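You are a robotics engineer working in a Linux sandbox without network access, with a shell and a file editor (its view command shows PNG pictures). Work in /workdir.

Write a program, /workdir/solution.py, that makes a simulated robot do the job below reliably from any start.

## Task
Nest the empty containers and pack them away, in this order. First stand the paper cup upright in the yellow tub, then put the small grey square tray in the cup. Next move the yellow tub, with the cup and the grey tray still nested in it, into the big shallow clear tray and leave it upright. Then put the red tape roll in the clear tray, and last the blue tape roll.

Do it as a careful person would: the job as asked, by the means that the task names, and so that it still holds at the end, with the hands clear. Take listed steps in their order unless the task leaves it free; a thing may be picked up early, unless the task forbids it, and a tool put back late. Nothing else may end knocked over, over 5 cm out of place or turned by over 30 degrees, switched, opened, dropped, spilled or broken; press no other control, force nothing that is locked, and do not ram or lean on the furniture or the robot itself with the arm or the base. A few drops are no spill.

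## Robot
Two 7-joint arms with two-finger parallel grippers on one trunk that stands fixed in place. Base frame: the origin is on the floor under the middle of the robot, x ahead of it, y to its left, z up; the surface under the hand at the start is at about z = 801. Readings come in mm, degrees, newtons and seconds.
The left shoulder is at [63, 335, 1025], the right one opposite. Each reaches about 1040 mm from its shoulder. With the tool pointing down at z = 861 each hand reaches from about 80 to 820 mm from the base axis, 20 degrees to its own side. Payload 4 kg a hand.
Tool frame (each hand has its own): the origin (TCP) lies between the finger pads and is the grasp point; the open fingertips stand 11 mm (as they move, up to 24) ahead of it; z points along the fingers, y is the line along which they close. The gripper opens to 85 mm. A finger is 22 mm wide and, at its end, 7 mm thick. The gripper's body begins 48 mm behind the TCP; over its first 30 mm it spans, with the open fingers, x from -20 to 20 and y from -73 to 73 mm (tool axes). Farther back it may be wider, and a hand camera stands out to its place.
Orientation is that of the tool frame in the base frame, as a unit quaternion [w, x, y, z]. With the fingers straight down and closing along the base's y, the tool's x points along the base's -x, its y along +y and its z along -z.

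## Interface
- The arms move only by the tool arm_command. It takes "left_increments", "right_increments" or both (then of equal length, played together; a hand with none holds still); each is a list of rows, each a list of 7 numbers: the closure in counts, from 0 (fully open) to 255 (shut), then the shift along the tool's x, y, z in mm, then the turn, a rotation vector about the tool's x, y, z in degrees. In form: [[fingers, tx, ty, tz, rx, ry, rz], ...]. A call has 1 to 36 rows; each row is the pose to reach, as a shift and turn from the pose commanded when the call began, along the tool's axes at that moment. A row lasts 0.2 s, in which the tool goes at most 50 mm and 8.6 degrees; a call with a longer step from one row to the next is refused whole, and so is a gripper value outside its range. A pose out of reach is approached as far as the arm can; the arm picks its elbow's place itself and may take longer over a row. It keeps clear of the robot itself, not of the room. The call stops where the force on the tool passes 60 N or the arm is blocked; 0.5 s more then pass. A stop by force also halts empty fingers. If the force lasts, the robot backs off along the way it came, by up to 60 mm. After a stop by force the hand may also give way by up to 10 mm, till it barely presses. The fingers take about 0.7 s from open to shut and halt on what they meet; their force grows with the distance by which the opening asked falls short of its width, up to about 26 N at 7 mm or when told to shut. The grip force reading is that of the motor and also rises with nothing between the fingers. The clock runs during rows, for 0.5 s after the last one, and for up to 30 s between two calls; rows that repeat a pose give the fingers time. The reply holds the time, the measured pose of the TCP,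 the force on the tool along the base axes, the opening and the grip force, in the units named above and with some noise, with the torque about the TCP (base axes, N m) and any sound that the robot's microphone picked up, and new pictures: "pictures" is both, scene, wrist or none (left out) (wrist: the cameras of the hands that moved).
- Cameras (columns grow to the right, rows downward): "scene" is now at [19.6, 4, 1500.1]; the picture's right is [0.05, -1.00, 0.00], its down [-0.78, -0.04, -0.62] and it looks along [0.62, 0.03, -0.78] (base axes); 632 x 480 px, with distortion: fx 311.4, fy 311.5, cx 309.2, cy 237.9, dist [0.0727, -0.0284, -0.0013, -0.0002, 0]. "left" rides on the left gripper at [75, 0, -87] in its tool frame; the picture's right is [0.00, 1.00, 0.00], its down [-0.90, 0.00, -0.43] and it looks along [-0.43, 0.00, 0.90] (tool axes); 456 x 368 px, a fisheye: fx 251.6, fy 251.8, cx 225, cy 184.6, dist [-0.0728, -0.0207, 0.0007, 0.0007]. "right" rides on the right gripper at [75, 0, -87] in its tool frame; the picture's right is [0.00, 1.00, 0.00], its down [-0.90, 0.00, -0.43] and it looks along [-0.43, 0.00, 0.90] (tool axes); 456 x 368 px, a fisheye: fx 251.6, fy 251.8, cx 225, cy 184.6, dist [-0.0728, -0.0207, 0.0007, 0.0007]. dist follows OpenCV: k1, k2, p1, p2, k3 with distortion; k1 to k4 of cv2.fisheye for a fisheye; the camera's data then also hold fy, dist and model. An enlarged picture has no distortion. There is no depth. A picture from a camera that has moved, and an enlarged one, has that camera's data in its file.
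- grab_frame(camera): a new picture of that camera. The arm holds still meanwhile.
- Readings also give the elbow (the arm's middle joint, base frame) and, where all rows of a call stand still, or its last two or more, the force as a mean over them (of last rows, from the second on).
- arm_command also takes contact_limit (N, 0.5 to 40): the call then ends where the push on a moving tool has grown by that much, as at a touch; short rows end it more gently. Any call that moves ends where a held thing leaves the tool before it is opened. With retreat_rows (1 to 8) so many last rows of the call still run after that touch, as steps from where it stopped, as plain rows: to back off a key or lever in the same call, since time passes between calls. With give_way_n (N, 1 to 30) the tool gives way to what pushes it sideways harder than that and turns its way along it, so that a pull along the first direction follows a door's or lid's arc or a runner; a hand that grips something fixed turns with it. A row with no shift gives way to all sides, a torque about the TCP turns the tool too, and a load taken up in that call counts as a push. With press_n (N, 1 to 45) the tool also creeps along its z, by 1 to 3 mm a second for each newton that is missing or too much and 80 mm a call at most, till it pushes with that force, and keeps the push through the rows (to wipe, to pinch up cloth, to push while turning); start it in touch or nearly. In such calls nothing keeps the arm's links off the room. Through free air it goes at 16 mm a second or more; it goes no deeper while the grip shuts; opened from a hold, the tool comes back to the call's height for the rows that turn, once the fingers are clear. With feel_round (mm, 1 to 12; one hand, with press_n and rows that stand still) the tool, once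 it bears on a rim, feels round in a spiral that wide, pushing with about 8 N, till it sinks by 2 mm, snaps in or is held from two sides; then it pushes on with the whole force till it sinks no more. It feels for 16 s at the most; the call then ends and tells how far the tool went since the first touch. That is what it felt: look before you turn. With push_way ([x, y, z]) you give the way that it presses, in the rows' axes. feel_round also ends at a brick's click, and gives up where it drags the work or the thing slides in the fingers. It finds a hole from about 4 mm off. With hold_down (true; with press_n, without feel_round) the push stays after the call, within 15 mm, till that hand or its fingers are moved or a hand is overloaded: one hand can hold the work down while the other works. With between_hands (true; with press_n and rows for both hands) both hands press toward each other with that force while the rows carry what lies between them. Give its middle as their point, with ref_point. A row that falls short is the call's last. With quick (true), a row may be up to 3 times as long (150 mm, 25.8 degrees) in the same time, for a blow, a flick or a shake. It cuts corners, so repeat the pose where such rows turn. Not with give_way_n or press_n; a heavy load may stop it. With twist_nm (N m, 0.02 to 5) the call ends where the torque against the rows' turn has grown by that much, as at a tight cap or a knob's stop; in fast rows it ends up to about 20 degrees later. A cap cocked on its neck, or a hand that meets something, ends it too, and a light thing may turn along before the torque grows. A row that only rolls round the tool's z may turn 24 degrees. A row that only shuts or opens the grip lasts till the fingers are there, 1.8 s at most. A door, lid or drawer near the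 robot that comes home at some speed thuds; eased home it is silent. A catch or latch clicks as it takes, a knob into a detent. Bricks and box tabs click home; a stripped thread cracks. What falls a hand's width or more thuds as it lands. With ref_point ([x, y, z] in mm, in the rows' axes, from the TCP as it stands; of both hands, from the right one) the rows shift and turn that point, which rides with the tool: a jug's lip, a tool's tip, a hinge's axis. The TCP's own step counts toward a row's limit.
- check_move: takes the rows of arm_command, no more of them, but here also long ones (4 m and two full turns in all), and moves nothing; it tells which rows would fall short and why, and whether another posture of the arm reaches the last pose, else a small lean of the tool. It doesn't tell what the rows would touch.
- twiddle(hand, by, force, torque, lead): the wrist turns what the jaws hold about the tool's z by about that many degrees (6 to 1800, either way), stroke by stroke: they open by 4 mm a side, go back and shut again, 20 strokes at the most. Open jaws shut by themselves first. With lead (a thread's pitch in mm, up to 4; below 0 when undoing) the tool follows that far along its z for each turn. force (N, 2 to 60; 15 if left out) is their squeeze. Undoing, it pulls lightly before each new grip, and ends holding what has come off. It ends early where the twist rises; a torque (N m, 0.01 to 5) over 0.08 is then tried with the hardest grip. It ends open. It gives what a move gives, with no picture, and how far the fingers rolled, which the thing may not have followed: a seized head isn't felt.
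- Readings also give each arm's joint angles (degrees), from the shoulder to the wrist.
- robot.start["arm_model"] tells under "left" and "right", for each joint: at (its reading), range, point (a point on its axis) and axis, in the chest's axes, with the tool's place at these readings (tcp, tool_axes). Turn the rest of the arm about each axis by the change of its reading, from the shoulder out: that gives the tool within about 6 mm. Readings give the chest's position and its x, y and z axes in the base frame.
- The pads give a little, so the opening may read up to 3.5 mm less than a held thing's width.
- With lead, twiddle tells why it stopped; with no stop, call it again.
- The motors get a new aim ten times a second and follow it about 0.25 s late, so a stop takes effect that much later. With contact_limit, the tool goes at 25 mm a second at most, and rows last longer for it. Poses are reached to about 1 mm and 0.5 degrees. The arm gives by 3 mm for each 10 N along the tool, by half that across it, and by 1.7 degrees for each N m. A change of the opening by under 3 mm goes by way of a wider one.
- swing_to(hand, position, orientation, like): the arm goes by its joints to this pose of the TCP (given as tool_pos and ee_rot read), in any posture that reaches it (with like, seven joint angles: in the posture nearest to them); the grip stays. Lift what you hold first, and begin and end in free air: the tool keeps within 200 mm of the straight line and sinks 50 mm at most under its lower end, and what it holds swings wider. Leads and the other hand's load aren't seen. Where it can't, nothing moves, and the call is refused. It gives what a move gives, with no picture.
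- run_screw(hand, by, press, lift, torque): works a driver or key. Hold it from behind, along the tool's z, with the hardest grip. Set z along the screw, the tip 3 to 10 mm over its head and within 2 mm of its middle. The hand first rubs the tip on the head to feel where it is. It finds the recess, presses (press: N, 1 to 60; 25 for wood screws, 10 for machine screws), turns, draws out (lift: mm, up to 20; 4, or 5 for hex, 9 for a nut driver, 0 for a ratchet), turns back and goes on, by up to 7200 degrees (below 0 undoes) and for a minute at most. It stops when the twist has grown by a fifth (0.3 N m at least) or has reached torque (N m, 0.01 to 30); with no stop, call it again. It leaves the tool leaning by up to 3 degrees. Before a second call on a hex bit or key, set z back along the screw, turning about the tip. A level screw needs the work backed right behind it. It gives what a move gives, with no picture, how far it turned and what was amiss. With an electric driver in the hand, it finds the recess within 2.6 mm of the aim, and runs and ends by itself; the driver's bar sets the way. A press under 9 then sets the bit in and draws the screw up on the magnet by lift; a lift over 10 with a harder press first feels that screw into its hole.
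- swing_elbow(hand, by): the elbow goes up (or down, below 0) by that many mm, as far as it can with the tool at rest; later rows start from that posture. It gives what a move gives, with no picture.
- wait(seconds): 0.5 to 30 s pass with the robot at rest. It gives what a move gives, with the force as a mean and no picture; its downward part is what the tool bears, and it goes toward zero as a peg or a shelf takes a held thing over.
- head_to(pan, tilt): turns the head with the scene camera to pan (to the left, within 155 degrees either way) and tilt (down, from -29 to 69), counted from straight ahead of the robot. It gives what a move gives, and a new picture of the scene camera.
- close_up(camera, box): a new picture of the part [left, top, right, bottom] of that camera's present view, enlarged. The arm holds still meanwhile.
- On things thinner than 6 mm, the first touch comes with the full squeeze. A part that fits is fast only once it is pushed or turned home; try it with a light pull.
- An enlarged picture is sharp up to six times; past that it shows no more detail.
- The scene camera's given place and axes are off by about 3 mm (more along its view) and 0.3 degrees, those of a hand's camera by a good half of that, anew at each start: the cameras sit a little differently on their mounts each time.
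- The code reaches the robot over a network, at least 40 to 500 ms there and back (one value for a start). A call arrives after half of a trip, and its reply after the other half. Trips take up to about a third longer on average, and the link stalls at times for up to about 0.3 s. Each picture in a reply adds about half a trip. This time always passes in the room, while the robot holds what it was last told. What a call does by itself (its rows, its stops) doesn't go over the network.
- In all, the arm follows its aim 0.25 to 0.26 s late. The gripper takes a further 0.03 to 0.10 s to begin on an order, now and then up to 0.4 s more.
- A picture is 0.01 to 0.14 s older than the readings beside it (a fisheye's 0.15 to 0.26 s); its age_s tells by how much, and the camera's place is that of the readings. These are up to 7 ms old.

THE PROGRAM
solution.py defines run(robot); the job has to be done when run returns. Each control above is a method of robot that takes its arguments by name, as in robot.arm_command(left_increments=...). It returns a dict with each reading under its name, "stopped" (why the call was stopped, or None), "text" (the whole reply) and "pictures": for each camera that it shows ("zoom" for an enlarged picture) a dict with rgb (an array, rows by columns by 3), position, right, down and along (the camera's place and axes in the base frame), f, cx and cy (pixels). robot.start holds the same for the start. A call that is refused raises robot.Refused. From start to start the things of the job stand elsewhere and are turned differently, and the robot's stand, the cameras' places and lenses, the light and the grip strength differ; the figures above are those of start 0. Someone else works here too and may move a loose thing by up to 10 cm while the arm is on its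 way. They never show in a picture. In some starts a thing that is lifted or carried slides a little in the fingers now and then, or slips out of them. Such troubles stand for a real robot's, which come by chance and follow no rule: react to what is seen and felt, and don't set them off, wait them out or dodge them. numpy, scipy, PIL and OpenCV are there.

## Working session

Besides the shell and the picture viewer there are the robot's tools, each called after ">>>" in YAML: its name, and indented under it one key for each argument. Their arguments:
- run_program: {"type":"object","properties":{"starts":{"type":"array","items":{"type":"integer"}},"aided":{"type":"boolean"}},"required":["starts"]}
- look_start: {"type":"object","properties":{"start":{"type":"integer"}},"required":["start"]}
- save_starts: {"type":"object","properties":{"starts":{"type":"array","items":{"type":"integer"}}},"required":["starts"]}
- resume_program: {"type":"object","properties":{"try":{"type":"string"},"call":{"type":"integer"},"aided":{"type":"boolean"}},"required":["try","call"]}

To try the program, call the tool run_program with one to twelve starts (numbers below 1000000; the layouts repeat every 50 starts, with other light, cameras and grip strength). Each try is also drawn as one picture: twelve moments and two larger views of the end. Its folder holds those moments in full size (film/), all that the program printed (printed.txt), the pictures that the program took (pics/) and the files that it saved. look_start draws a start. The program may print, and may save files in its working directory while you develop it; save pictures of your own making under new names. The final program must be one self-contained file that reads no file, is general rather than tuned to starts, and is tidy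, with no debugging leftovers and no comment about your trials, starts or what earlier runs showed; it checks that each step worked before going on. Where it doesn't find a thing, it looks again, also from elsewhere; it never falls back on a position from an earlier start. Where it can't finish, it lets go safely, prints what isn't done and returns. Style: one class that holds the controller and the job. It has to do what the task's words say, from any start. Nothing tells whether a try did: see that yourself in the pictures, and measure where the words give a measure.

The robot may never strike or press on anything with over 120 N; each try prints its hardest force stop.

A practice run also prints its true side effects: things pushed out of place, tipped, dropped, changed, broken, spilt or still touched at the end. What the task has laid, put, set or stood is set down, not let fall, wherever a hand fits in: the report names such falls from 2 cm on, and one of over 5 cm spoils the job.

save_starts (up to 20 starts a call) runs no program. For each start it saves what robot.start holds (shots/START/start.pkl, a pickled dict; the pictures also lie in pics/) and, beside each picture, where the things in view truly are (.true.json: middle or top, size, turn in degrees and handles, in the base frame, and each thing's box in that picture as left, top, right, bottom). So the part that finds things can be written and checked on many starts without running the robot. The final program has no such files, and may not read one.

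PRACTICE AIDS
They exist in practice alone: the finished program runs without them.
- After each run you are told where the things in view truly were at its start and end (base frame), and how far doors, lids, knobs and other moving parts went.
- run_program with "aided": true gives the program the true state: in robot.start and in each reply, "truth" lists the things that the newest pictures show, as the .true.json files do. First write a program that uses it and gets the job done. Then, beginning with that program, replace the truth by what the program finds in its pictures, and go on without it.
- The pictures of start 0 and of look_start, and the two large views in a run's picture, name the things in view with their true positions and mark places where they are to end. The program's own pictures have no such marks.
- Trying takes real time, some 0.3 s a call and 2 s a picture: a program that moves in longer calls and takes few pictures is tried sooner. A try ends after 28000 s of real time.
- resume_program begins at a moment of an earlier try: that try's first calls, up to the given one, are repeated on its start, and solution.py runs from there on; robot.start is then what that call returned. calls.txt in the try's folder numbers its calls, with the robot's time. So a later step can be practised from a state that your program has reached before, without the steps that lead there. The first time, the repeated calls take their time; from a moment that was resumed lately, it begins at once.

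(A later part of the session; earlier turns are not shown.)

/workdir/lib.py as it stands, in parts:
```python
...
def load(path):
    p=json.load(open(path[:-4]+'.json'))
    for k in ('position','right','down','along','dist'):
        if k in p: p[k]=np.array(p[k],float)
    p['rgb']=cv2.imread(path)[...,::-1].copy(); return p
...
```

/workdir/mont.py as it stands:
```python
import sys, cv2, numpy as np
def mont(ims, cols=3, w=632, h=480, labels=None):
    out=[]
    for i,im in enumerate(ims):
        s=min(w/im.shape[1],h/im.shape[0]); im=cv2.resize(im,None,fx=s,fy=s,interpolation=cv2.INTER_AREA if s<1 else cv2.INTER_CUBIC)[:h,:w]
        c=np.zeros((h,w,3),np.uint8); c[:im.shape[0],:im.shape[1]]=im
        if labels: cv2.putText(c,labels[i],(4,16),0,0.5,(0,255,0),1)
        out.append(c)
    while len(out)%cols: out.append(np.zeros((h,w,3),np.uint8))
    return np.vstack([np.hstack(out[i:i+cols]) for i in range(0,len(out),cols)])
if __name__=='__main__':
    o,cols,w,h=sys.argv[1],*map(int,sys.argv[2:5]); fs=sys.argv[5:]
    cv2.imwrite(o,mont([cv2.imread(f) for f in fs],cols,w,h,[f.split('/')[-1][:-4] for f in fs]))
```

```bash
cd /workdir; sed -E "s/'size': \[[^]]*\], //; s/\{'left_mean.*//; s/'(name|centre|foot_top_z)': //g" runs/005_start0/printed.txt | cut -c1-330 | head -100
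```

```text
 left [ 349.6  450.6 1179.7] err [-0.4  0.6 -0.3] 0.3 el [60.9, 336.2, 1449.1] w 85.2 0.1 F [0.5, -0.3, -0.4] None 3.3 {}
 left [ 350.   449.7 1180.1] err [ 0.  -0.3  0.1] 0.3 el [62.1, 334.0, 1445.8] w 85.2 0.0 F [0.1, 0.3, 0.6] None 6.6 {}
 right [ 239.1 -299.9 1200.5] err [-0.9  0.1  0.5] 0.3 el [-53.5, -377.6, 1427.7] w 85.4 0.1 F [-0.3, 0.1, -0.7] None 9.9 {}
 right [ 239.9 -300.1 1199.9] err [-0.1 -0.1 -0.1] 0.3 el [-60.0, -327.7, 1426.3] w 85.4 0.0 F [-0.1, -0.4, -0.5] None 13.3 {}
       {'paper cup', [391.0, -54.0, 858.0], 'yaw': 94.0, 'tilt': 0, [801.0, 914.0]}
       {'bracket tray', [532.0, 377.0, 809.0], 'yaw': 44.0, 'tilt': 0, [801.0, 817.0]}
       {'yellow parts tub', [460.0, 106.0, 829.0], 'yaw': -61.0, 'tilt': 0, [801.0, 856.0]}
       {'tape roll', [820.0, 390.0, 825.0], 'yaw': 71.0, 'tilt': 0, [801.0, 849.0]}
       {'clear top tray', [946.0, -34.0, 832.0], 'yaw': 113.0, 'tilt': 0, [801.0, 863.0]}
       {'masking tape', [472.0, -302.0, 814.0], 'yaw': 129.0, 'tilt': 0, [801.0, 826.0]}
above right [ 417.7  -87.9 1047.4] err [-0.5 -1.5  2.4] 0.2 el [195.3, -303.1, 1420.2] w 40.5 0.0 F [-0.5, -0.2, -0.3] None 17.0 {}
elbow [195.3, -303.1, 1420.2] None 18.2 [-0.5 -1.5  2.5] {'right hand out of reach, approached as far as the arm can': 'row 1'}
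hover right [420.3 -86.2 964.9] err [ 2.1  0.2 -0.1] 0.1 el [225.2, -293.7, 1410.0] w 40.5 0.1 F [0.6, -0.5, -0.8] None 20.3 {}
down right [418.  -86.4 914.9] err [-0.2 -0.  -0.1] 0.2 el [246.7, -287.7, 1399.1] w 40.5 0.0 F [0.1, 0.1, 0.2] None 23.6 {}
close right [417.9 -86.6 915.4] err [-0.3 -0.2  0.4] 0.2 el [246.7, -287.7, 1399.1] w 4.5 22.4 F [-0.5, -0.5, 1.1] None 25.1 
       {'paper cup', [391.0, -55.0, 858.0], 'yaw': 94.0, 'tilt': 0, [801.0, 914.0]}
lift right [419.3 -86.  989.6] err [ 1.1  0.4 -0.4] 0.1 el [216.4, -296.4, 1411.6] w 4.5 23.1 F [0.9, 0.6, 0.0] None 27.0 {}
       {'paper cup', [392.0, -54.0, 932.0], 'yaw': 94.0, 'tilt': 1, [875.0, 989.0]}
carry right [490.   76.9 988. ] err [ 0.1  0.8 -2. ] 0.1 el [308.6, -184.4, 1329.3] w 4.5 22.9 F [-0.6, -0.1, -0.4] None 29.7 {}
       {'paper cup', [460.0, 106.0, 930.0], 'yaw': 100.0, 'tilt': 1, [873.0, 987.0]}
 right [490.9  76.9 957.1] err [ 1.   0.8 -1.9] 0.1 el [319.1, -184.1, 1324.9] w 4.5 22.5 F [-0.1, 0.0, 0.2] None 31.4 {}
set right [490.3  76.2 919.7] err [0.4 0.1 8.7] 0.1 el [325.5, -183.9, 1317.3] w 4.5 22.4 F [-0.4, -0.9, 1.1] stopped in row 16 (right hand): the force on the tool changed by as much as was asked; the commanded pose now lies on the row's line, as far along as the tool got 35.5 {'stopped in row 16 (right hand)': "the force on the
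       {'paper cup', [460.0, 106.0, 862.0], 'yaw': 100.0, 'tilt': 0, [805.0, 918.0]}
open right [490.3  76.2 919.5] err [ 0.   0.  -0.2] 0.0 el [325.5, -183.9, 1317.3] w 19.8 0.0 F [-0.5, 0.0, -1.0] None 37.2 
       {'paper cup', [460.0, 106.0, 862.0], 'yaw': 99.0, 'tilt': 0, [805.0, 918.0]}
up right [ 488.9   76.8 1029.3] err [-1.4  0.6 -0.4] 0.1 el [305.6, -185.5, 1332.7] w 19.8 0.1 F [-0.6, 1.0, 0.2] None 39.5 {}
 right [ 240.2 -301.2 1197.8] err [ 0.2 -1.2 -2.2] 0.4 el [-62.6, -347.3, 1425.2] w 19.8 0.0 F [-0.4, 0.6, -0.2] None 43.2 {}
above left [517.8 362.5 960.9] err [ 0.4 -0.4 -0.1] 0.2 el [238.9, 321.2, 1405.4] w 24.8 0.0 F [-0.8, 0.3, -0.4] None 46.3 {}
elbow [238.9, 321.2, 1405.4] None 47.5 [ 0.4 -0.4 -0.2] {'left hand out of reach, approached as far as the arm can': 'row 1'}
hover left [515.7 362.3 880. ] err [-1.7 -0.6 -1. ] 0.2 el [274.1, 325.1, 1386.3] w 24.4 0.0 F [-0.6, -0.2, 0.7] None 49.6 {}
       {'taped riser block', [702.0, 662.0, 881.0], 'yaw': -90.0, 'tilt': 0, [801.0, 961.0]}
       {'short stop block', [685.0, 738.0, 980.0], 'yaw': -110.0, 'tilt': 0, [961.0, 999.0]}
down left [515.2 361.8 830.7] err [-2.2 -1.1 -0.3] 0.3 el [303.0, 320.5, 1368.1] w 24.4 0.1 F [-0.4, 0.1, 0.0] None 52.9 {}
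close left [515.5 361.7 831.2] err [-1.9 -1.2  0.2] 0.1 el [303.4, 318.7, 1368.8] w 6.0 24.1 F [0.0, -0.6, 0.2] None 54.4 
       {'bracket tray', [530.0, 375.0, 810.0], 'yaw': 44.0, 'tilt': 0, [801.0, 818.0]}
       {'red mains lead', [510.0, 250.0, 408.0], 'corners': [[549.0, 260.0, 568.0], [549.0, 260.0, 568.0], [497.0, 244.0, 241.0], [497.0, 244.0, 249.0]], 'top_z': 568.0}
       {'black mains lead', [493.0, 446.0, 401.0], 'corners': [[549.0, 530.0, 568.0], [501.0, 518.0, 516.0], [496.0, 332.0, 256.0], [496.0, 332.0, 256.0]], 'top_z': 568.0}
lift left [517.3 362.4 982.4] err [-0.1 -0.5  1.4] 0.2 el [229.7, 321.0, 1407.9] w 6.0 24.4 F [0.0, -0.1, -0.7] None 56.9 {}
       {'bracket tray', [532.0, 376.0, 961.0], 'yaw': 44.0, 'tilt': 0, [953.0, 969.0]}
carry left [452.2  93.9 985.7] err [-0.8 -0.   0.5] 0.4 el [219.5, 257.7, 1405.7] w 6.0 24.5 F [-0.3, -0.6, -0.7] None 60.2 {}
       {'bracket tray', [460.0, 105.0, 959.0], 'yaw': 60.0, 'tilt': 15, [946.0, 973.0]}
 left [451.8  93.3 936.7] err [-1.2 -0.6  2.2] 0.4 el [239.4, 249.6, 1396.8] w 6.0 24.6 F [1.0, 0.2, 0.7] None 62.1 {}
set left [452.   93.6 895.4] err [-1.  -0.3  8.9] 0.4 el [258.7, 241.4, 1382.0] w 6.0 25.6 F [-0.9, 0.8, 0.5] stopped in row 15 (left hand): the force on the tool changed by as much as was asked; the commanded pose now lies on the row's line, as far along as the tool got 66.1 {'stopped in row 15 (left hand)': "the force on the t
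       {'paper cup', [459.0, 105.0, 862.0], 'yaw': 99.0, 'tilt': 0, [805.0, 918.0]}
       {'bracket tray', [459.0, 105.0, 869.0], 'yaw': 60.0, 'tilt': 15, [855.0, 883.0]}
open left [451.2  93.4 895.5] err [-0.8 -0.2  0.1] 0.0 el [256.6, 242.1, 1385.0] w 10.1 0.1 F [0.3, 0.1, 0.3] None 67.8 
       {'bracket tray', [459.0, 105.0, 869.0], 'yaw': 60.0, 'tilt': 15, [856.0, 883.0]}
up left [ 450.7   93.7 1006. ] err [-1.3  0.1  0.6] 0.2 el [210.8, 259.4, 1410.6] w 10.1 0.0 F [0.3, 0.7, 0.3] None 70.1 {}
       {'paper cup', [459.0, 103.0, 862.0], 'yaw': 99.0, 'tilt': 0, [805.0, 918.0]}
       {'bracket tray', [459.0, 104.0, 869.0], 'yaw': 60.0, 'tilt': 15, [856.0, 883.0]}
above left [396.2 119.1 989.6] err [-0.2 -1.5  0.9] 0.3 el [77.0, 332.3, 1446.0] w 19.9 0.0 F [-1.0, 0.5, 0.3] None 72.8 {}
elbow [77.0, 332.3, 1446.0] None 74.1 [-0.  -1.5  0.5] {'left hand out of reach, approached as far as the arm can': 'row 1'}
hover left [395.9 120.6 909. ] err [-0.5 -0.   0.3] 0.4 el [163.2, 344.4, 1431.5] w 19.9 0.4 F [0.2, 0.6, -0.2] None 75.6 {}
       {'paper cup', [462.0, 102.0, 861.0], 'yaw': 101.0, 'tilt': 0, [805.0, 918.0]}
       {'bracket tray', [462.0, 103.0, 869.0], 'yaw': 62.0, 'tilt': 15, [855.0, 883.0]}
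down left [396.9 119.5 859. ] err [ 0.5 -1.1  0.3] 0.3 el [229.1, 333.9, 1409.7] w 19.9 0.1 F [0.5, 0.2, 0.0] None 78.9 {}
close left [397.1 119.6 859.4] err [ 0.7 -1.   0.7] 0.3 el [228.0, 333.8, 1410.9] w 2.7 20.9 F [1.0, -0.3, -0.7] None 80.5 
       {'paper cup', [462.0, 101.0, 862.0], 'yaw': 100.0, 'tilt': 0, [805.0, 918.0]}
       {'bracket tray', [463.0, 102.0, 870.0], 'yaw': 61.0, 'tilt': 15, [856.0, 883.0]}
       {'yellow parts tub', [460.0, 106.0, 829.0], 'yaw': -61.0, 'tilt': 0, [801.0, 857.0]}
lift left [396.1 118.7 944.1] err [-0.3 -1.9  0.4] 0.4 el [120.9, 333.6, 1438.9] w 2.7 20.8 F [-0.1, 0.0, -0.8] None 82.6 {}
       {'paper cup', [462.0, 100.0, 946.0], 'yaw': 100.0, 'tilt': 0, [890.0, 1003.0]}
       {'bracket tray', [462.0, 101.0, 954.0], 'yaw': 61.0, 'tilt': 15, [941.0, 968.0]}
       {'yellow parts tub', [459.0, 105.0, 914.0], 'yaw': -61.0, 'tilt': 0, [886.0, 941.0]}
carry left [825.   -5.  942.8] err [-17.4   4.   -0.9] 3.2 el [400.4, 104.0, 1126.7] w 2.7 21.2 F [0.9, -0.4, -0.4] None 87.9 {'left hand out of reach, approached as far as the arm can': 'row 16 (row 16: joint 4 at its end (1 is at the shoulder); short by 18.0 mm and 3.0 degrees)'}
       {'paper cup', [860.0, 55.0, 945.0], 'yaw': 175.0, 'tilt': 1, [889.0, 1002.0]}
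       {'bracket tray', [860.0, 56.0, 953.0], 'yaw': 137.0, 'tilt': 15, [939.0, 967.0]}
       {'yellow parts tub', [849.0, 55.0, 913.0], 'yaw': 20.0, 'tilt': 1, [884.0, 941.0]}
 left [825.2  -5.6 903.1] err [-17.2   3.4   0.4] 3.2 el [373.5, 70.3, 1129.4] w 2.7 21.0 F [0.3, -0.4, -0.6] None 89.8 {}
set left [825.4  -5.5 863.4] err [-17.    3.5   8.7] 3.1 el [369.9, 59.9, 1118.1] w 2.7 21.1 F [0.2, 0.2, 0.3] stopped in row 17 (left hand): the force on the tool changed by as much as was asked; the commanded pose now lies on the row's line, as far along as the tool got 94.1 {'stopped in row 17 (left hand)': "the force on the 
       {'paper cup', [860.0, 55.0, 866.0], 'yaw': 176.0, 'tilt': 0, [810.0, 923.0]}
       {'bracket tray', [860.0, 55.0, 874.0], 'yaw': 137.0, 'tilt': 14, [860.0, 887.0]}
       {'yellow parts tub', [849.0, 55.0, 833.0], 'yaw': 20.0, 'tilt': 0, [805.0, 861.0]}
open left [825.4  -5.5 863.3] err [ 0.   0.  -0.1] 0.1 el [369.9, 59.9, 1118.1] w 18.1 0.0 F [0.8, 0.2, 0.4] None 95.8 
       {'paper cup', [860.0, 55.0, 866.0], 'yaw': 176.0, 'tilt': 0, [809.0, 922.0]}
       {'bracket tray', [860.0, 55.0, 873.0], 'yaw': 137.0, 'tilt': 14, [860.0, 887.0]}
       {'yellow parts tub', [849.0, 55.0, 833.0], 'yaw': 20.0, 'tilt': 0, [805.0, 860.0]}
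up left [823.8  -4.7 954.1] err [ -1.6   0.8 -19.3] 0.4 el [400.2, 105.3, 1134.9] w 18.1 0.1 F [-0.2, -0.7, 0.3] None 98.5 {'left hand out of reach, approached as far as the arm can': 'row 6 (row 6: joint 4 at its end (1 is at the shoulder); short by 19.0 mm and 0.0 degrees)'}
       {'paper cup', [861.0, 55.0, 866.0], 'yaw': 176.0, 'tilt': 0, [809.0, 922.0]}
       {'bracket tray', [860.0, 56.0, 873.0], 'yaw': 137.0, 'tilt': 14, [860.0, 887.0]}
above left [817.5 354.4 960.2] err [  0.5  -0.2 -21.8] 0.5 el [334.9, 277.0, 1338.1] w 45.1 0.0 F [-1.3, -0.1, -1.1] None 103.2 {}
elbow [332.7, 298.7, 1343.2] None 105.2 [  0.8  -0.1 -21.3] {'left hand out of reach, approached as far as the arm can': 'row 1'}
hover left [818.3 355.7 880. ] err [  1.3   1.1 -22. ] 0.6 el [366.7, 324.3, 1312.2] w 45.1 0.0 F [-0.2, -1.0, -0.3] None 107.2 {}
       {'long stop block', [1022.0, 442.0, 979.0], 'yaw': -76.0, 'tilt': 0, [961.0, 997.0]}
       {'long riser block', [1112.0, 416.0, 881.0], 'yaw': -90.0, 'tilt': 0, [801.0, 961.0]}
down left [819.5 355.6 843.4] err [ 2.5  1.  -8.6] 0.6 el [384.7, 331.1, 1295.0] w 45.1 0.2 F [0.6, -0.2, 0.2] stopped in row 2 (left hand): the force on the tool changed by as much as was asked; the commanded pose now lies on the row's line, as far along as the tool got 110.5 {'stopped in row 2 (left hand)': "the force on the t
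close left [815.8 354.4 852.9] err [-1.2 -0.2  0.9] 0.5 el [381.9, 330.0, 1298.0] w 20.2 25.2 F [-2.0, -0.2, 1.6] None 112.1 {}
       {'tape roll', [819.0, 389.0, 826.0], 'yaw': 71.0, 'tilt': 0, [801.0, 850.0]}
lift left [816.3 356.1 937.4] err [-0.7  1.5  0.4] 0.3 el [342.8, 311.3, 1336.4] w 20.2 25.5 F [0.4, -0.3, -2.1] None 114.0 {}
       {'tape roll', [819.0, 391.0, 910.0], 'yaw': 71.0, 'tilt': 0, [886.0, 934.0]}
carry left [863.3 -80.5 939. ] err [0.3 2.  2. ] 0.3 el [406.3, 181.8, 1214.3] w 20.2 25.7 F [-0.1, 0.0, -1.3] None 118.5 {}
       {'paper cup', [917.0, -132.0, 869.0], 'yaw': -157.0, 'tilt': 7, [807.0, 930.0]}
       {'bracket tray', [917.0, -133.0, 876.0], 'yaw': 163.0, 'tilt': 12, [862.0, 890.0]}
       {'yellow parts tub', [917.0, -120.0, 833.0], 'yaw': 23.0, 'tilt': 0, [805.0, 860.0]}
       {'tape roll', [888.0, -57.0, 912.0], 'yaw': 29.0, 'tilt': 1, [887.0, 936.0]}
 left [862.9 -80.8 911.7] err [-0.1  1.7 15.7] 0.9 el [409.2, 181.9, 1203.3] w 20.2 25.7 F [-1.8, 0.3, 9.3] None 120.4 {}
set left [862.5 -81.1 911.8] err [-0.5  1.4 63.8] 0.4 el [409.7, 180.5, 1203.4] w 20.2 25.7 F [0.1, 0.5, 0.8] stopped in row 3 (left hand): the force on the tool changed by as much as was asked; the commanded pose now lies on the row's line, as far along as the tool got 121.8 {'stopped in row 3 (left hand)': "the force on the to
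       {'paper cup', [917.0, -133.0, 868.0], 'yaw': -157.0, 'tilt': 6, [807.0, 930.0]}
       {'bracket tray', [917.0, -134.0, 876.0], 'yaw': 163.0, 'tilt': 12, [861.0, 890.0]}
       {'yellow parts tub', [918.0, -120.0, 833.0], 'yaw': 23.0, 'tilt': 0, [805.0, 860.0]}
```

View /workdir/runs/005_start0/film.png

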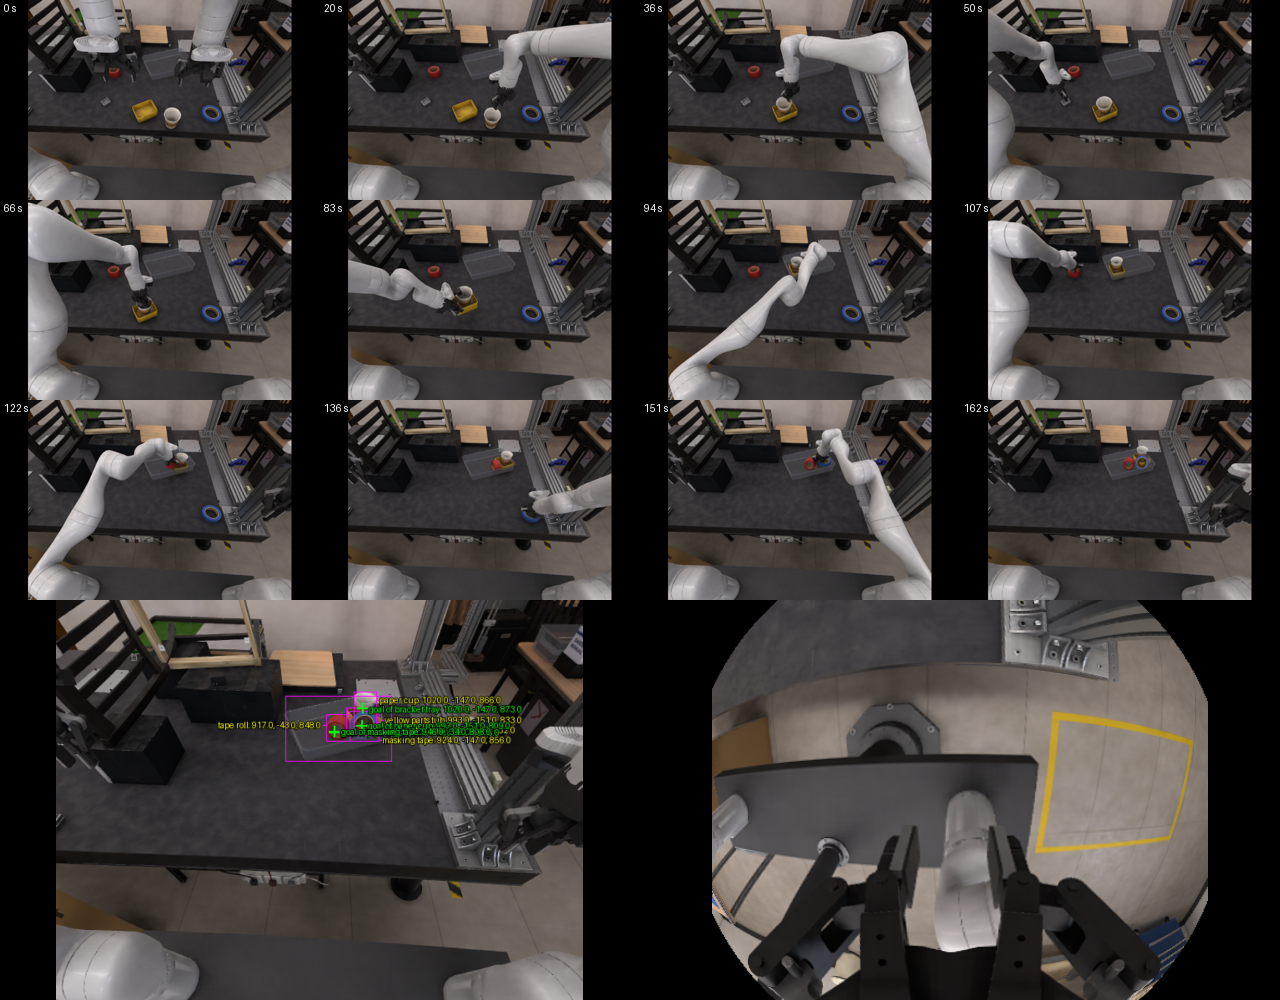

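```bash
cd /workdir && grep -h "riser\|stop block\|chair\|frame\|post\|plate\|rail" runs/005_start0/printed.txt | cut -c1-200; grep "^close\|^down\|^set" runs/005_start0/printed.txt | tail -3 | cut -c1-150; python3 mont.py tmp/a.png 6 330 266 $(ls runs/005_start0/pics/*_{left,right}.png | sort | sed -n '4,40p' | head -36); cat shots/*/pics/*.true.json | grep -o '"name": "[^"]*"' | sort | uniq -c
```

```text
       {'name': 'taped riser block', 'centre': [702.0, 662.0, 881.0], 'size': [200.0, 185.0, 160.0], 'yaw': -90.0, 'tilt': 0, 'foot_top_z': [801.0, 961.0]}
       {'name': 'short stop block', 'centre': [685.0, 738.0, 980.0], 'size': [34.0, 40.0, 38.0], 'yaw': -110.0, 'tilt': 0, 'foot_top_z': [961.0, 999.0]}
       {'name': 'long stop block', 'centre': [1022.0, 442.0, 979.0], 'size': [54.0, 36.0, 36.0], 'yaw': -76.0, 'tilt': 0, 'foot_top_z': [961.0, 997.0]}
       {'name': 'long riser block', 'centre': [1112.0, 416.0, 881.0], 'size': [376.0, 270.0, 160.0], 'yaw': -90.0, 'tilt': 0, 'foot_top_z': [801.0, 961.0]}
down right [ 458.5 -258.9  830.4] err [ 1.  -1.  -3.4] 0.2 el [235.0, -298.4, 1405.9] w 44.7 0.1 F [0.2, 0.9, -0.2] None 139.2 {}
close right [ 458.7 -258.6  830.9] err [ 1.2 -0.7 -2.9] 0.2 el [237.0, -297.5, 1404.9] w 20.7 25.5 F [-0.2, 0.9, 0.8] None 140.7 {'left_mean force': [
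set right [ 910.3 -114.3  888. ] err [-27.3  -7.6  58.2] 1.8 el [449.9, -227.6, 1154.8] w 20.7 25.8 F [0.4, -0.4, 1.5] stopped in row 3 (right hand): 
     60 "name": "bracket tray"
     60 "name": "clear top tray"
     60 "name": "count tub"
     60 "name": "masking tape"
     60 "name": "paper cup"
     60 "name": "tape roll"
     60 "name": "tub tray"
     60 "name": "yellow parts tub"
```

View /workdir/tmp/a.png

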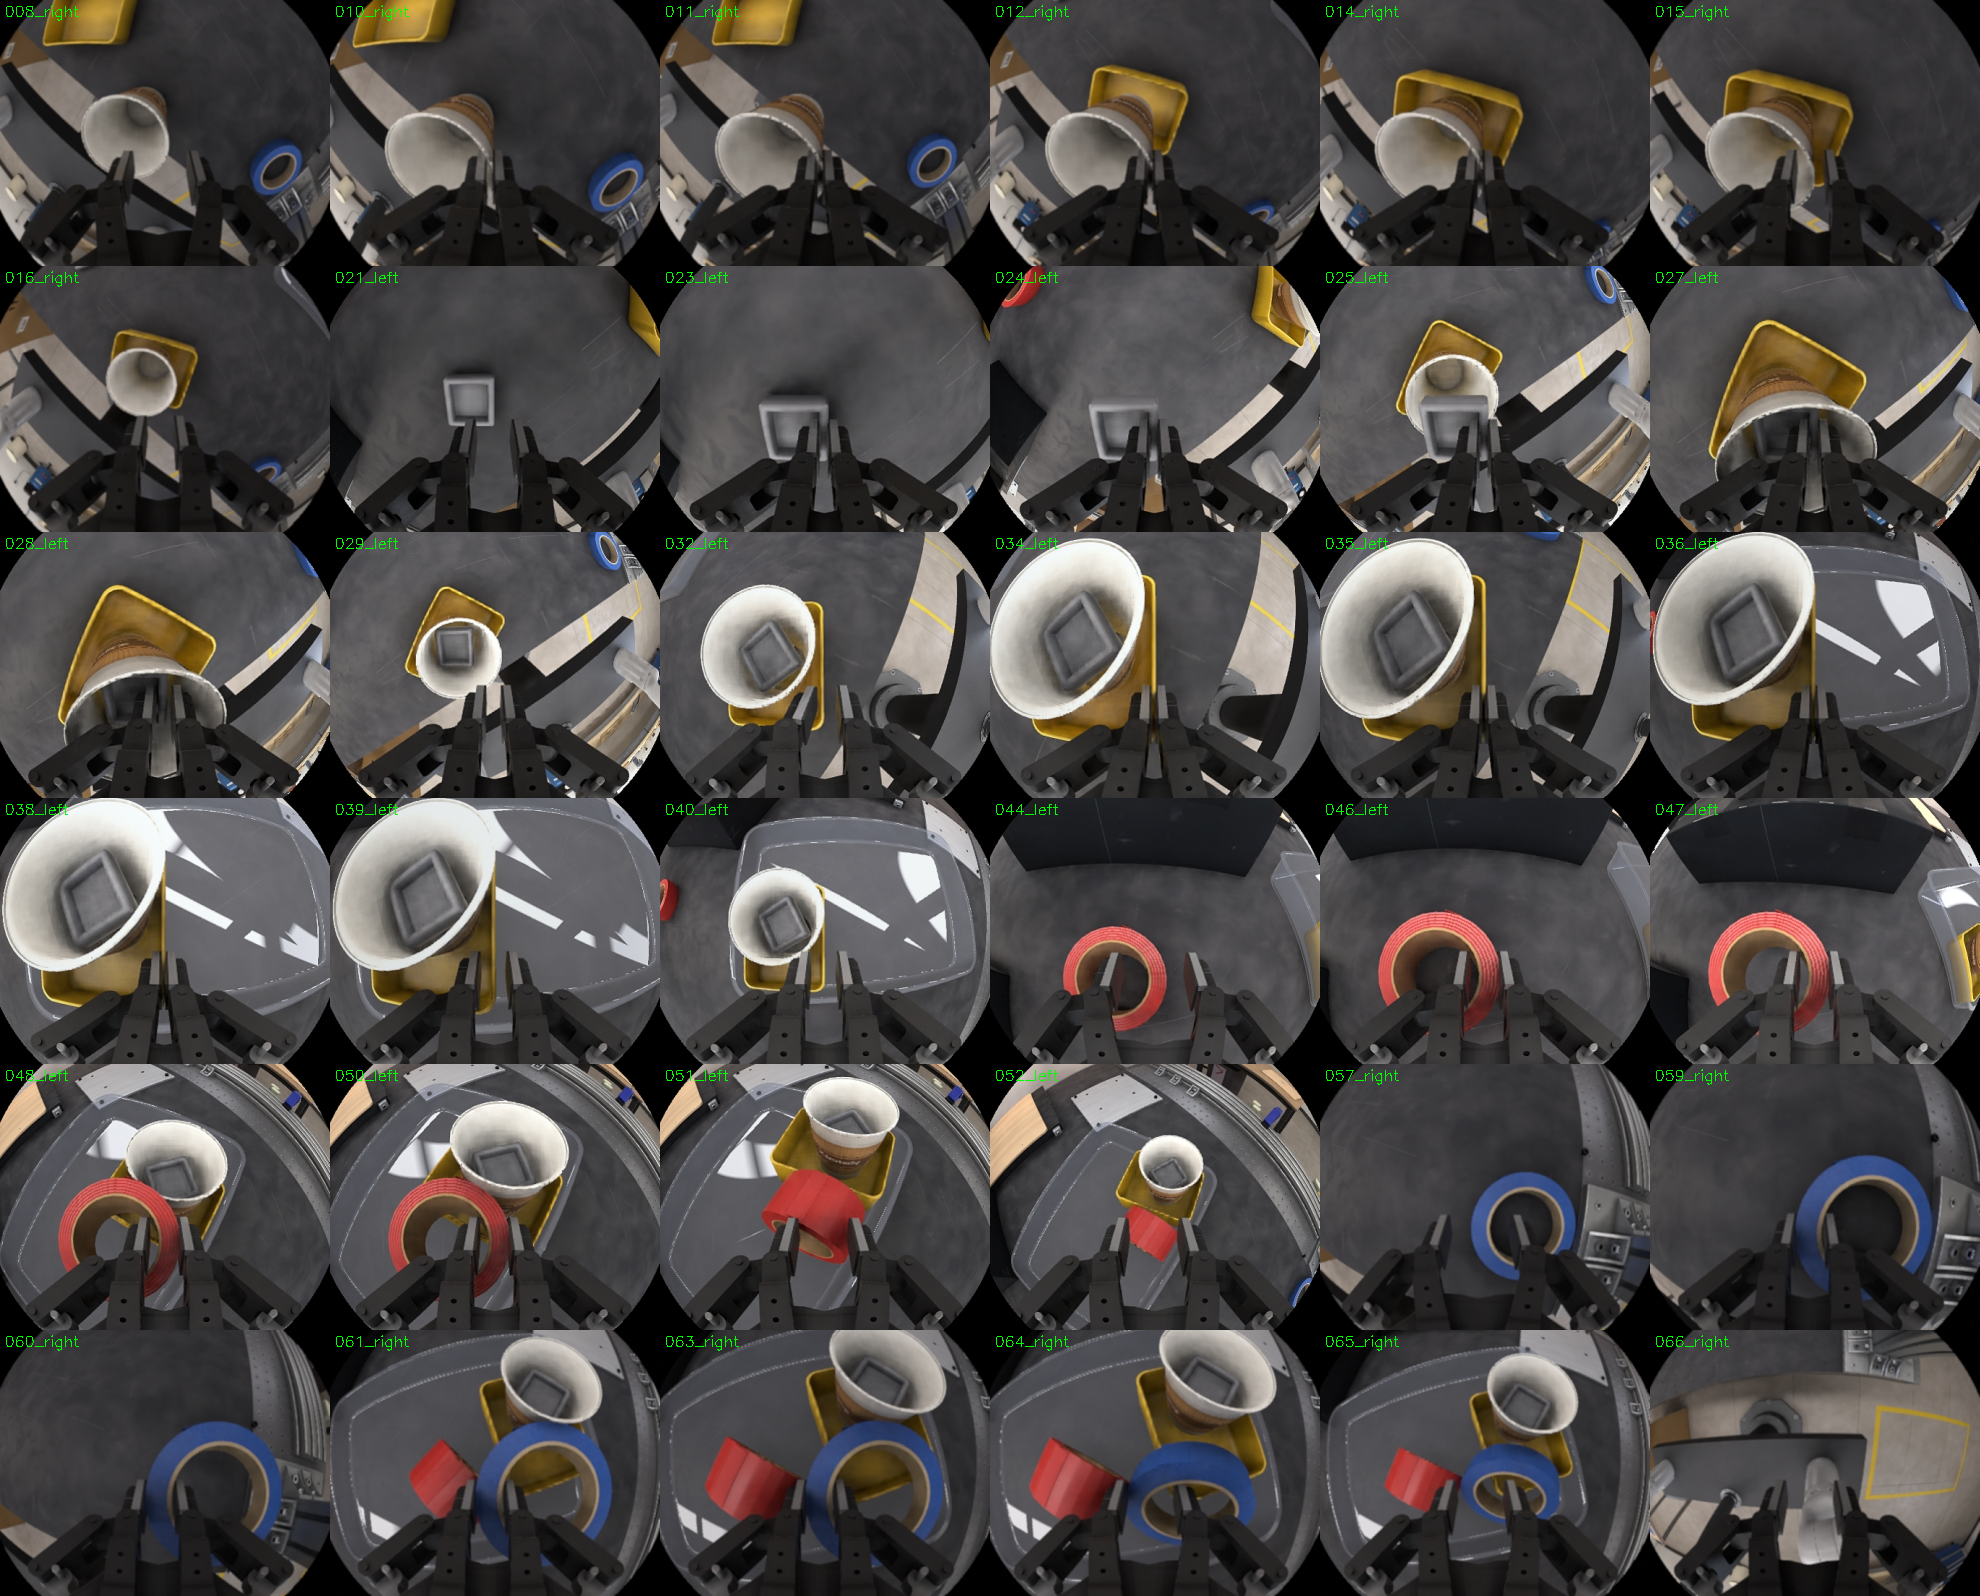

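```bash
cd /workdir && mkdir -p src && cat > src/a_head.py <<'EOF'
"""Nest the cup and the grey tray in the tub, then pack the tub and two tape rolls in the clear tray.

Lengths are in mm and angles in degrees. A pose is a 4 x 4 matrix in the base frame; a thing's
origin is the middle of its underside, with x along its longer side.
"""
from collections import namedtuple

import cv2
import numpy as np
from numpy.linalg import inv, norm
from scipy.ndimage import gaussian_filter1d
from scipy.spatial.transform import Rotation

# Every thing is a tube with rounded corners: half length, half width, corner radius, height,
# wall thickness, how much narrower it is at the foot, and the height of its floor.
Shape = namedtuple("Shape", "a b corner height wall taper floor")
SHAPES = {
    "tray": Shape(185, 130, 27, 62, 8, 7, 4),
    "tub": Shape(65, 50, 10, 55, 3, 0.5, 4),
    "cup": Shape(44.7, 44.7, 44.7, 112, 4, 14.7, 8),
    "red": Shape(44, 44, 44, 48, 14, 0, 0),
    "blue": Shape(56, 56, 56, 25, 18, 0, 0),
    "grey": Shape(25, 23, 2, 16, 5.5, 0.5, 3),
}
TABLE = 801.0


class Packer:
    """The controller and the job."""

    # ------------------------------------------------------------------ geometry

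    @staticmethod
    def frame(x=0.0, y=0.0, z=0.0, yaw=0.0, pitch=0.0, roll=0.0):
        """A pose, or an array of poses if the arguments are arrays."""
        x, y, z, yaw, pitch, roll = np.broadcast_arrays(x, y, z, yaw, pitch, roll)
        angles = np.stack([yaw, pitch, roll], -1).reshape(-1, 3)
        pose = np.zeros(x.shape + (4, 4))
        turn = Rotation.from_euler("ZYX", angles, degrees=True).as_matrix()
        pose[..., :3, :3] = turn.reshape(x.shape + (3, 3))
        pose[..., :, 3] = np.stack([x, y, z, np.ones(x.shape)], -1)
        return pose

    @staticmethod
    def apply(pose, points):
        """Points given in a pose's axes (or in those of many poses), in the base frame."""
        return points @ np.swapaxes(pose[..., :3, :3], -1, -2) + pose[..., None, :3, 3]

    @staticmethod
    def unit(vectors):
        return vectors / (norm(vectors, axis=-1, keepdims=True) + 1e-9)

    @staticmethod
    def rings(shape, count=48):
        """Points round a shape's rim and round its foot."""
        angle = (np.arange(count) + 0.5) * 2 * np.pi / count
        out = np.stack([np.cos(angle), np.sin(angle)], 1)
        core = np.sign(out) * (shape.a - shape.corner, shape.b - shape.corner)
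        rim = np.c_[core + shape.corner * out, np.full(count, shape.height)]
        foot = np.c_[core + (shape.corner - shape.taper) * out, np.zeros(count)]
        return np.vstack([rim, foot])

    @staticmethod
    def beyond_side(shape, local):
        """How far points in a shape's own axes lie outside its side (negative inside)."""
        u = np.abs(local[..., 0]) - (shape.a - shape.corner)
        v = np.abs(local[..., 1]) - (shape.b - shape.corner)
        core = np.hypot(np.maximum(u, 0), np.maximum(v, 0)) + np.minimum(np.maximum(u, v), 0)
        return core - shape.corner + shape.taper * np.clip(1 - local[..., 2] / shape.height, 0, 1)

    def distance(self, shape, pose, points):
        """Signed distance of points from a shape's wall."""
        local = (points - pose[:3, 3]) @ pose[:3, :3]
        across = np.abs(self.beyond_side(shape, local) + shape.wall / 2) - shape.wall / 2
        above = np.abs(local[..., 2] - shape.height / 2) - shape.height / 2
        outside = np.hypot(np.maximum(across, 0), np.maximum(above, 0))
        return outside + np.minimum(np.maximum(across, above), 0)

EOF
cat > src/b_vision.py <<'EOF'
    # ------------------------------------------------------------------ vision

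    @staticmethod
    def project(picture, points):
        """Pixel coordinates of base frame points; far off the picture for those out of view."""
        axes = np.array([picture["right"], picture["down"], picture["along"]])
        x, y, z = np.moveaxis((points - picture["position"]) @ axes.T, -1, 0)
        k = picture.get("dist", np.zeros(5))
        radius = np.hypot(x, y) + 1e-9
        angle = np.arctan2(radius, z)
        if picture.get("model") == "fisheye":
            gain = angle * np.polyval([*k[::-1], 1], angle ** 2) / radius
            x, y = x * gain, y * gain
        else:
            x, y = x / np.maximum(z, 1), y / np.maximum(z, 1)
            r2 = x * x + y * y
            gain = np.polyval([k[4], k[1], k[0], 1], r2)
            x, y = (x * gain + 2 * k[2] * x * y + k[3] * (r2 + 2 * x * x),
                    y * gain + 2 * k[3] * x * y + k[2] * (r2 + 2 * y * y))
        pixels = np.stack([picture["cx"] + picture["f"] * x,
                           picture["cy"] + picture.get("fy", picture["f"]) * y], -1)
        return np.where(angle[..., None] < np.radians(60), pixels, -1e4)

    def colours(self, picture, points):
        """The colours that a picture shows at a 2D array of points, and which of them are in view."""
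        pixels = self.project(picture, points).astype(np.float32)
        image = picture["rgb"].astype(np.float32)
        in_view = ((pixels > 1) & (pixels < np.array(image.shape[1::-1]) - 2)).all(-1)
        return cv2.remap(image, pixels, None, cv2.INTER_LINEAR, borderMode=cv2.BORDER_REPLICATE), in_view

    @staticmethod
    def likeness(name, rgb):
        """A measure of colour that is higher on the named thing than on what lies round it."""
        red, green, blue = np.moveaxis(rgb, -1, 0)
        level = np.maximum(np.maximum(red, green), blue) + 20
        if name == "tub":
            return np.maximum(np.minimum(red, 2.5 * green - red) - blue - 0.2 * level, 0) / level
        if name == "red":
            return np.maximum(red - green - np.abs(green - blue) - 0.05 * level, 0) / level
        if name == "blue":
            return np.maximum(blue - red - 0.15 * level, 0) / level
        return np.log(blue + 20)

    def outline(self, name, pose, eye, count):
        """Points along a thing's silhouette as seen from eye, and the outward direction at each."""
        corners = self.apply(pose, self.rings(SHAPES[name]))
        rays = self.unit(corners - eye)
        ahead = self.unit(rays.mean(0))
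        side = self.unit(np.cross(ahead, rays[0]))
        flat = rays @ np.array([side, np.cross(ahead, side)]).T / np.maximum(rays @ ahead, 0.02)[:, None]
        hull = cv2.convexHull(flat.astype(np.float32), returnPoints=False)[:, 0]
        hull = np.append(hull, hull[0])
        length = np.append(0, np.cumsum(norm(np.diff(rays[hull], axis=0), axis=1)))
        at = np.interp((np.arange(count) + 0.5) / count, length / length[-1], np.arange(len(hull)))
        edge = at.astype(int)
        along = corners[hull[edge + 1]] - corners[hull[edge]]
        points = corners[hull[edge]] + (at - edge)[:, None] * along
        return points, self.unit(np.cross(along, points - eye))

    def top_view(self, picture, low, high, step):
        """The picture laid out on the table's plane (rows along x, columns along y), and its valid part."""
        x, y = np.mgrid[low[0]:high[0]:step, low[1]:high[1]:step]
        rgb, in_view = self.colours(picture, np.stack([x, y, np.full(x.shape, TABLE)], -1))
        return rgb, cv2.erode(in_view.astype(np.uint8), np.ones((5, 5))) > 0

    def search(self, name, picture, low, high, rests):
        """The likeliest poses of a thing: the resting poses given, shifted over a part of the table."""
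        step = 4.0 if name == "tray" else 2.5
        eye = picture["position"]
        origin = np.array(low) - 250.0
        rgb, valid = self.top_view(picture, origin, np.array(high) + 350.0, step)
        image = cv2.GaussianBlur(self.likeness(name, rgb), (0, 0), 1.0)
        slope_x, slope_y = np.gradient(-image)
        strength = np.minimum(np.hypot(slope_x, slope_y) / 0.06, 1) * valid
        way = np.arctan2(slope_y, slope_x)
        edges = np.array([cv2.dilate(strength * np.maximum(np.cos(way - k * np.pi / 12), 0) ** 6, None)
                          for k in range(24)])
        shifts = np.arange(-120, 120, 2 * step)
        found = []
        for middle in np.mgrid[low[0]:high[0]:240, low[1]:high[1]:240].reshape(2, -1).T + 120:
            for rest in self.frame(*middle) @ rests:
                points, outward = self.outline(name, rest, eye, 40)
                scale = ((eye[2] - TABLE) / np.maximum(eye[2] - points[:, 2], 20))[:, None, None]
                cells = (eye[:2] + scale * (points[:, None, :2] + shifts[:, None] - eye[:2]) - origin) / step
                cells = np.clip(np.rint(cells).astype(int), 0, np.array(image.shape) - 1)
                bins = np.rint(np.arctan2(outward[:, 1], outward[:, 0]) * 12 / np.pi).astype(int) % 24
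                rows = (bins[:, None] * image.shape[0] + cells[..., 0]) * image.shape[1]
                score = edges.take(rows[:, :, None] + cells[:, None, :, 1]).mean(0)
                score *= np.outer(middle[0] + shifts < high[0], middle[1] + shifts < high[1])
                i, j = np.unravel_index(score.argmax(), score.shape)
                found.append((score[i, j], self.frame(shifts[i], shifts[j]) @ rest))
        return [pose for _, pose in sorted(found, key=lambda entry: -entry[0])[:6]]

    def edge_offsets(self, name, picture, points, outward, span):
        """For each outline point: how far out the nearest fitting edge lies, its weight, and if it is in view."""
        pixel = np.median(norm(points - picture["position"], axis=1)) / picture["f"]
        blur = max(pixel, span / 10, 0.5)
        offsets = np.arange(-span - 3 * blur, span + 3 * blur, blur / 2)
        rgb, in_view = self.colours(picture, points[:, None] + offsets[:, None] * outward[:, None])
        fall = -6 * gaussian_filter1d(self.likeness(name, rgb), 2, axis=1, order=1, mode="nearest")
        before, here, after = fall[:, :-2], fall[:, 1:-1], fall[:, 2:]
        merit = np.tanh(here / 0.3) * np.exp(-(offsets[1:-1] / span) ** 2) * (here > before) * (here >= after)
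        pick = np.arange(len(points)), merit.argmax(1)
        before, here, after = before[pick], here[pick], after[pick]
        part = np.clip((after - before) / np.maximum(4 * here - 2 * before - 2 * after, 1e-6), -1, 1)
        in_view = in_view.all(1)
        return offsets[1:-1][pick[1]] + part * blur / 2, np.clip(here / 0.08 - 0.5, 0, 1) * in_view, in_view

    def fit(self, name, pose, pictures, leeway, pivot=None, span=10.0):
        """Move a pose until the thing's outline lies on the pictures' edges.

        leeway holds how far it may shift along and turn about the axes of pivot. Returns the pose,
        the share of the visible outline that lies on an edge, and the share that is visible.
        """
        pivot = self.frame(*pose[:3, 3]) if pivot is None else pivot
        leeway = np.r_[leeway[:3], np.radians(leeway[3:])]
        start, moved = inv(pivot) @ pose, np.zeros(6)
        slack = 3.0 if name == "tray" else 1.5
        for reach in np.geomspace(span, 2 * slack, 5):
            samples = []
            for picture in pictures:
                points, outward = self.outline(name, pose, picture["position"], 90)
                offset, weight, seen = self.edge_offsets(name, picture, points, outward, reach)
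                seen &= ~self.hidden(name, picture["position"], points)
                effect = np.c_[outward @ pivot[:3, :3], np.cross(points - pivot[:3, 3], outward) @ pivot[:3, :3]]
                samples.append((effect * leeway, offset, weight * seen, seen))
            effect, offset, weight, seen = map(np.concatenate, zip(*samples))
            change = np.zeros(6)
            for tolerance in np.geomspace(reach, reach / 2.5, 5):
                trust = weight * np.exp(-((offset - effect @ change) / tolerance) ** 2) / (4 * slack ** 2)
                change = np.linalg.solve(effect.T * trust @ effect + np.eye(6), effect.T * trust @ offset - moved)
            moved += change
            motion = self.frame(*(moved * leeway)[:3])
            motion[:3, :3] = Rotation.from_rotvec((moved * leeway)[3:]).as_matrix()
            pose = pivot @ motion @ start
        agree = weight * np.exp(-((offset - effect @ change) / slack) ** 4)
        return pose, agree.sum() / max(seen.sum(), 1), seen.mean()

EOF
cat > tmp/v1.py <<'EOF'
import sys,time,json,pickle; sys.path.insert(0,'/workdir')
exec(open('src/a_head.py').read()+open('src/b_vision.py').read())
np.set_printoptions(precision=1,suppress=True,linewidth=200)
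N={'clear top tray':'tray','yellow parts tub':'tub','paper cup':'cup','tape roll':'red','masking tape':'blue','bracket tray':'grey'}
P=Packer(); P.hidden=lambda n,e,p: np.zeros(len(p),bool)
def tp(t):
    n=N[t['name']]; return P.frame(*t['centre'][:2],t['foot_top_z'][0],t['yaw']+(90 if n=='grey' else 0))
def yaw(T): return np.degrees(np.arctan2(T[1,0],T[0,0]))
if __name__=='__main__':
  for i in range(20):
    s=pickle.load(open(f'shots/{i}/start.pkl','rb')); p=s['pictures']['scene']; out=''; t0=time.time()
    for t in json.load(open(f'shots/{i}/pics/000_scene.true.json'))['things']:
        if t['name'] not in N: continue
        n=N[t['name']]; T=tp(t); sh=SHAPES[n]
        yaws=[0] if sh.a==sh.b else np.arange(0,180,{'tray':4,'tub':10,'grey':15}[n])
        c=P.search(n,p,(250,-450),(1150,500),P.frame(z=TABLE,yaw=yaws))
        r=sorted([P.fit(n,x,[p],(30,30,0,0,0,20)) for x in c],key=lambda r:-r[1]); b=r[0]
        e=b[0][:2,3]-T[:2,3]
        out+=f" | {n} {e[0]:.0f},{e[1]:.0f}"+(f",{(yaw(b[0])-yaw(T)+90)%180-90:.0f}" if len(yaws)>1 else '')+f" q{b[1]:.2f}"
    print(i,out,round(time.time()-t0,1))
EOF
python3 tmp/v1.py
```

```text
0  | cup 1,-4 q0.73 | grey -0,-7,1 q0.66 | tub 0,-4,1 q0.72 | red -5,-8 q0.44 | tray 3,-4,1 q0.55 | blue -0,-3 q0.58 1.8
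1  | cup 4,-3 q0.66 | grey 5,-4,2 q0.68 | tub 6,-4,3 q0.47 | red 17,-8 q0.40 | tray 3,-5,-2 q0.47 | blue 2,-4 q0.57 1.4
2  | cup -1,2 q0.68 | grey -1,3,-1 q0.84 | tub -1,3,-2 q0.48 | red -4,0 q0.43 | tray 1,8,-0 q0.52 | blue -1,1 q0.97 1.4
3  | cup -1,3 q0.50 | grey -8,-750,-6 q0.61 | tub -4,4,1 q0.55 | red -6,4 q0.35 | tray 5,13,0 q0.51 | blue -2,3 q0.58 1.4
4  | cup 2,4 q0.60 | grey -80,-624,-43 q0.60 | tub 1,1,1 q0.61 | red -3,-1 q0.46 | tray 9,11,-0 q0.60 | blue 3,3 q0.66 1.4
5  | cup 4,-2 q0.77 | grey 2,-2,-0 q0.64 | tub 4,-5,-0 q0.52 | red -4,-6 q0.35 | tray 6,-6,0 q0.75 | blue 4,-3 q0.84 1.6
6  | cup 1,3 q0.76 | grey -3,5,90 q0.61 | tub 3,3,1 q0.51 | red -2,4 q0.24 | tray 8,10,-0 q0.55 | blue -0,3 q0.52 1.7
7  | cup -3,-1 q0.66 | grey 9,3,89 q0.58 | tub 1,-4,-1 q0.45 | red 9,6 q0.36 | tray 2,-8,-1 q0.56 | blue -3,-1 q0.77 1.7
8  | cup -1,5 q0.46 | grey -1,6,-2 q0.77 | tub -1,6,-2 q0.63 | red -5,6 q0.40 | tray -2,4,-1 q0.67 | blue -1,8 q0.61 1.5
9  | cup -1,-1 q0.70 | grey 3,2,1 q0.63 | tub -2,-2,1 q0.48 | red -9,-2 q0.34 | tray 0,7,1 q0.64 | blue -1,-1 q0.53 1.6
10  | cup 3,2 q0.70 | grey 1,-2,0 q0.82 | tub 0,0,1 q0.47 | red -6,-5 q0.39 | tray 0,3,1 q0.72 | blue 3,2 q0.71 1.6
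11  | cup 4,-2 q0.72 | grey 3,-2,-1 q0.61 | tub 1,-1,-0 q0.44 | red -3,-3 q0.40 | tray 8,-9,-0 q0.51 | blue 4,-5 q0.77 1.5
12  | cup -5,-0 q0.66 | grey -3,-3,-0 q0.67 | tub -4,-3,0 q0.86 | red -6,-8 q0.46 | tray -9,-5,-0 q0.60 | blue -6,-1 q0.75 1.5
13  | cup -2,5 q0.84 | grey -0,3,-1 q0.66 | tub 1,6,-0 q0.65 | red -4,1 q0.38 | tray -1,1,0 q0.67 | blue -3,4 q0.90 1.5
14  | cup 2,-1 q0.84 | grey 4,-1,-0 q0.70 | tub 4,0,-0 q0.65 | red -1,-4 q0.42 | tray -0,-3,0 q0.71 | blue -0,1 q0.96 1.6
15  | cup -7,3 q0.78 | grey 5,-789,10 q0.65 | tub -7,-2,-0 q0.71 | red -16,-0 q0.45 | tray -12,4,0 q0.71 | blue -7,2 q0.78 1.5
16  | cup -4,-1 q0.54 | grey -2,4,-1 q0.88 | tub -2,3,-1 q0.57 | red -4,4 q0.34 | tray -292,-149,-90 q0.50 | blue -6,-0 q0.56 1.6
17  | cup -4,-6 q0.66 | grey -3,-3,-0 q0.66 | tub -2,-1,-1 q0.53 | red -8,-9 q0.11 | tray 0,-12,-0 q0.70 | blue -4,-5 q0.73 1.6
18  | cup -5,2 q0.73 | grey -2,-1,-89 q0.56 | tub -4,1,-2 q0.61 | red -12,1 q0.36 | tray -7,4,-0 q0.62 | blue -5,3 q0.92 1.4
19  | cup 10,-1 q0.57 | grey 9,3,-0 q0.70 | tub 9,1,-1 q0.53 | red 6,3 q0.43 | tray 13,-5,0 q0.57 | blue 6,-1 q0.54 1.5
```

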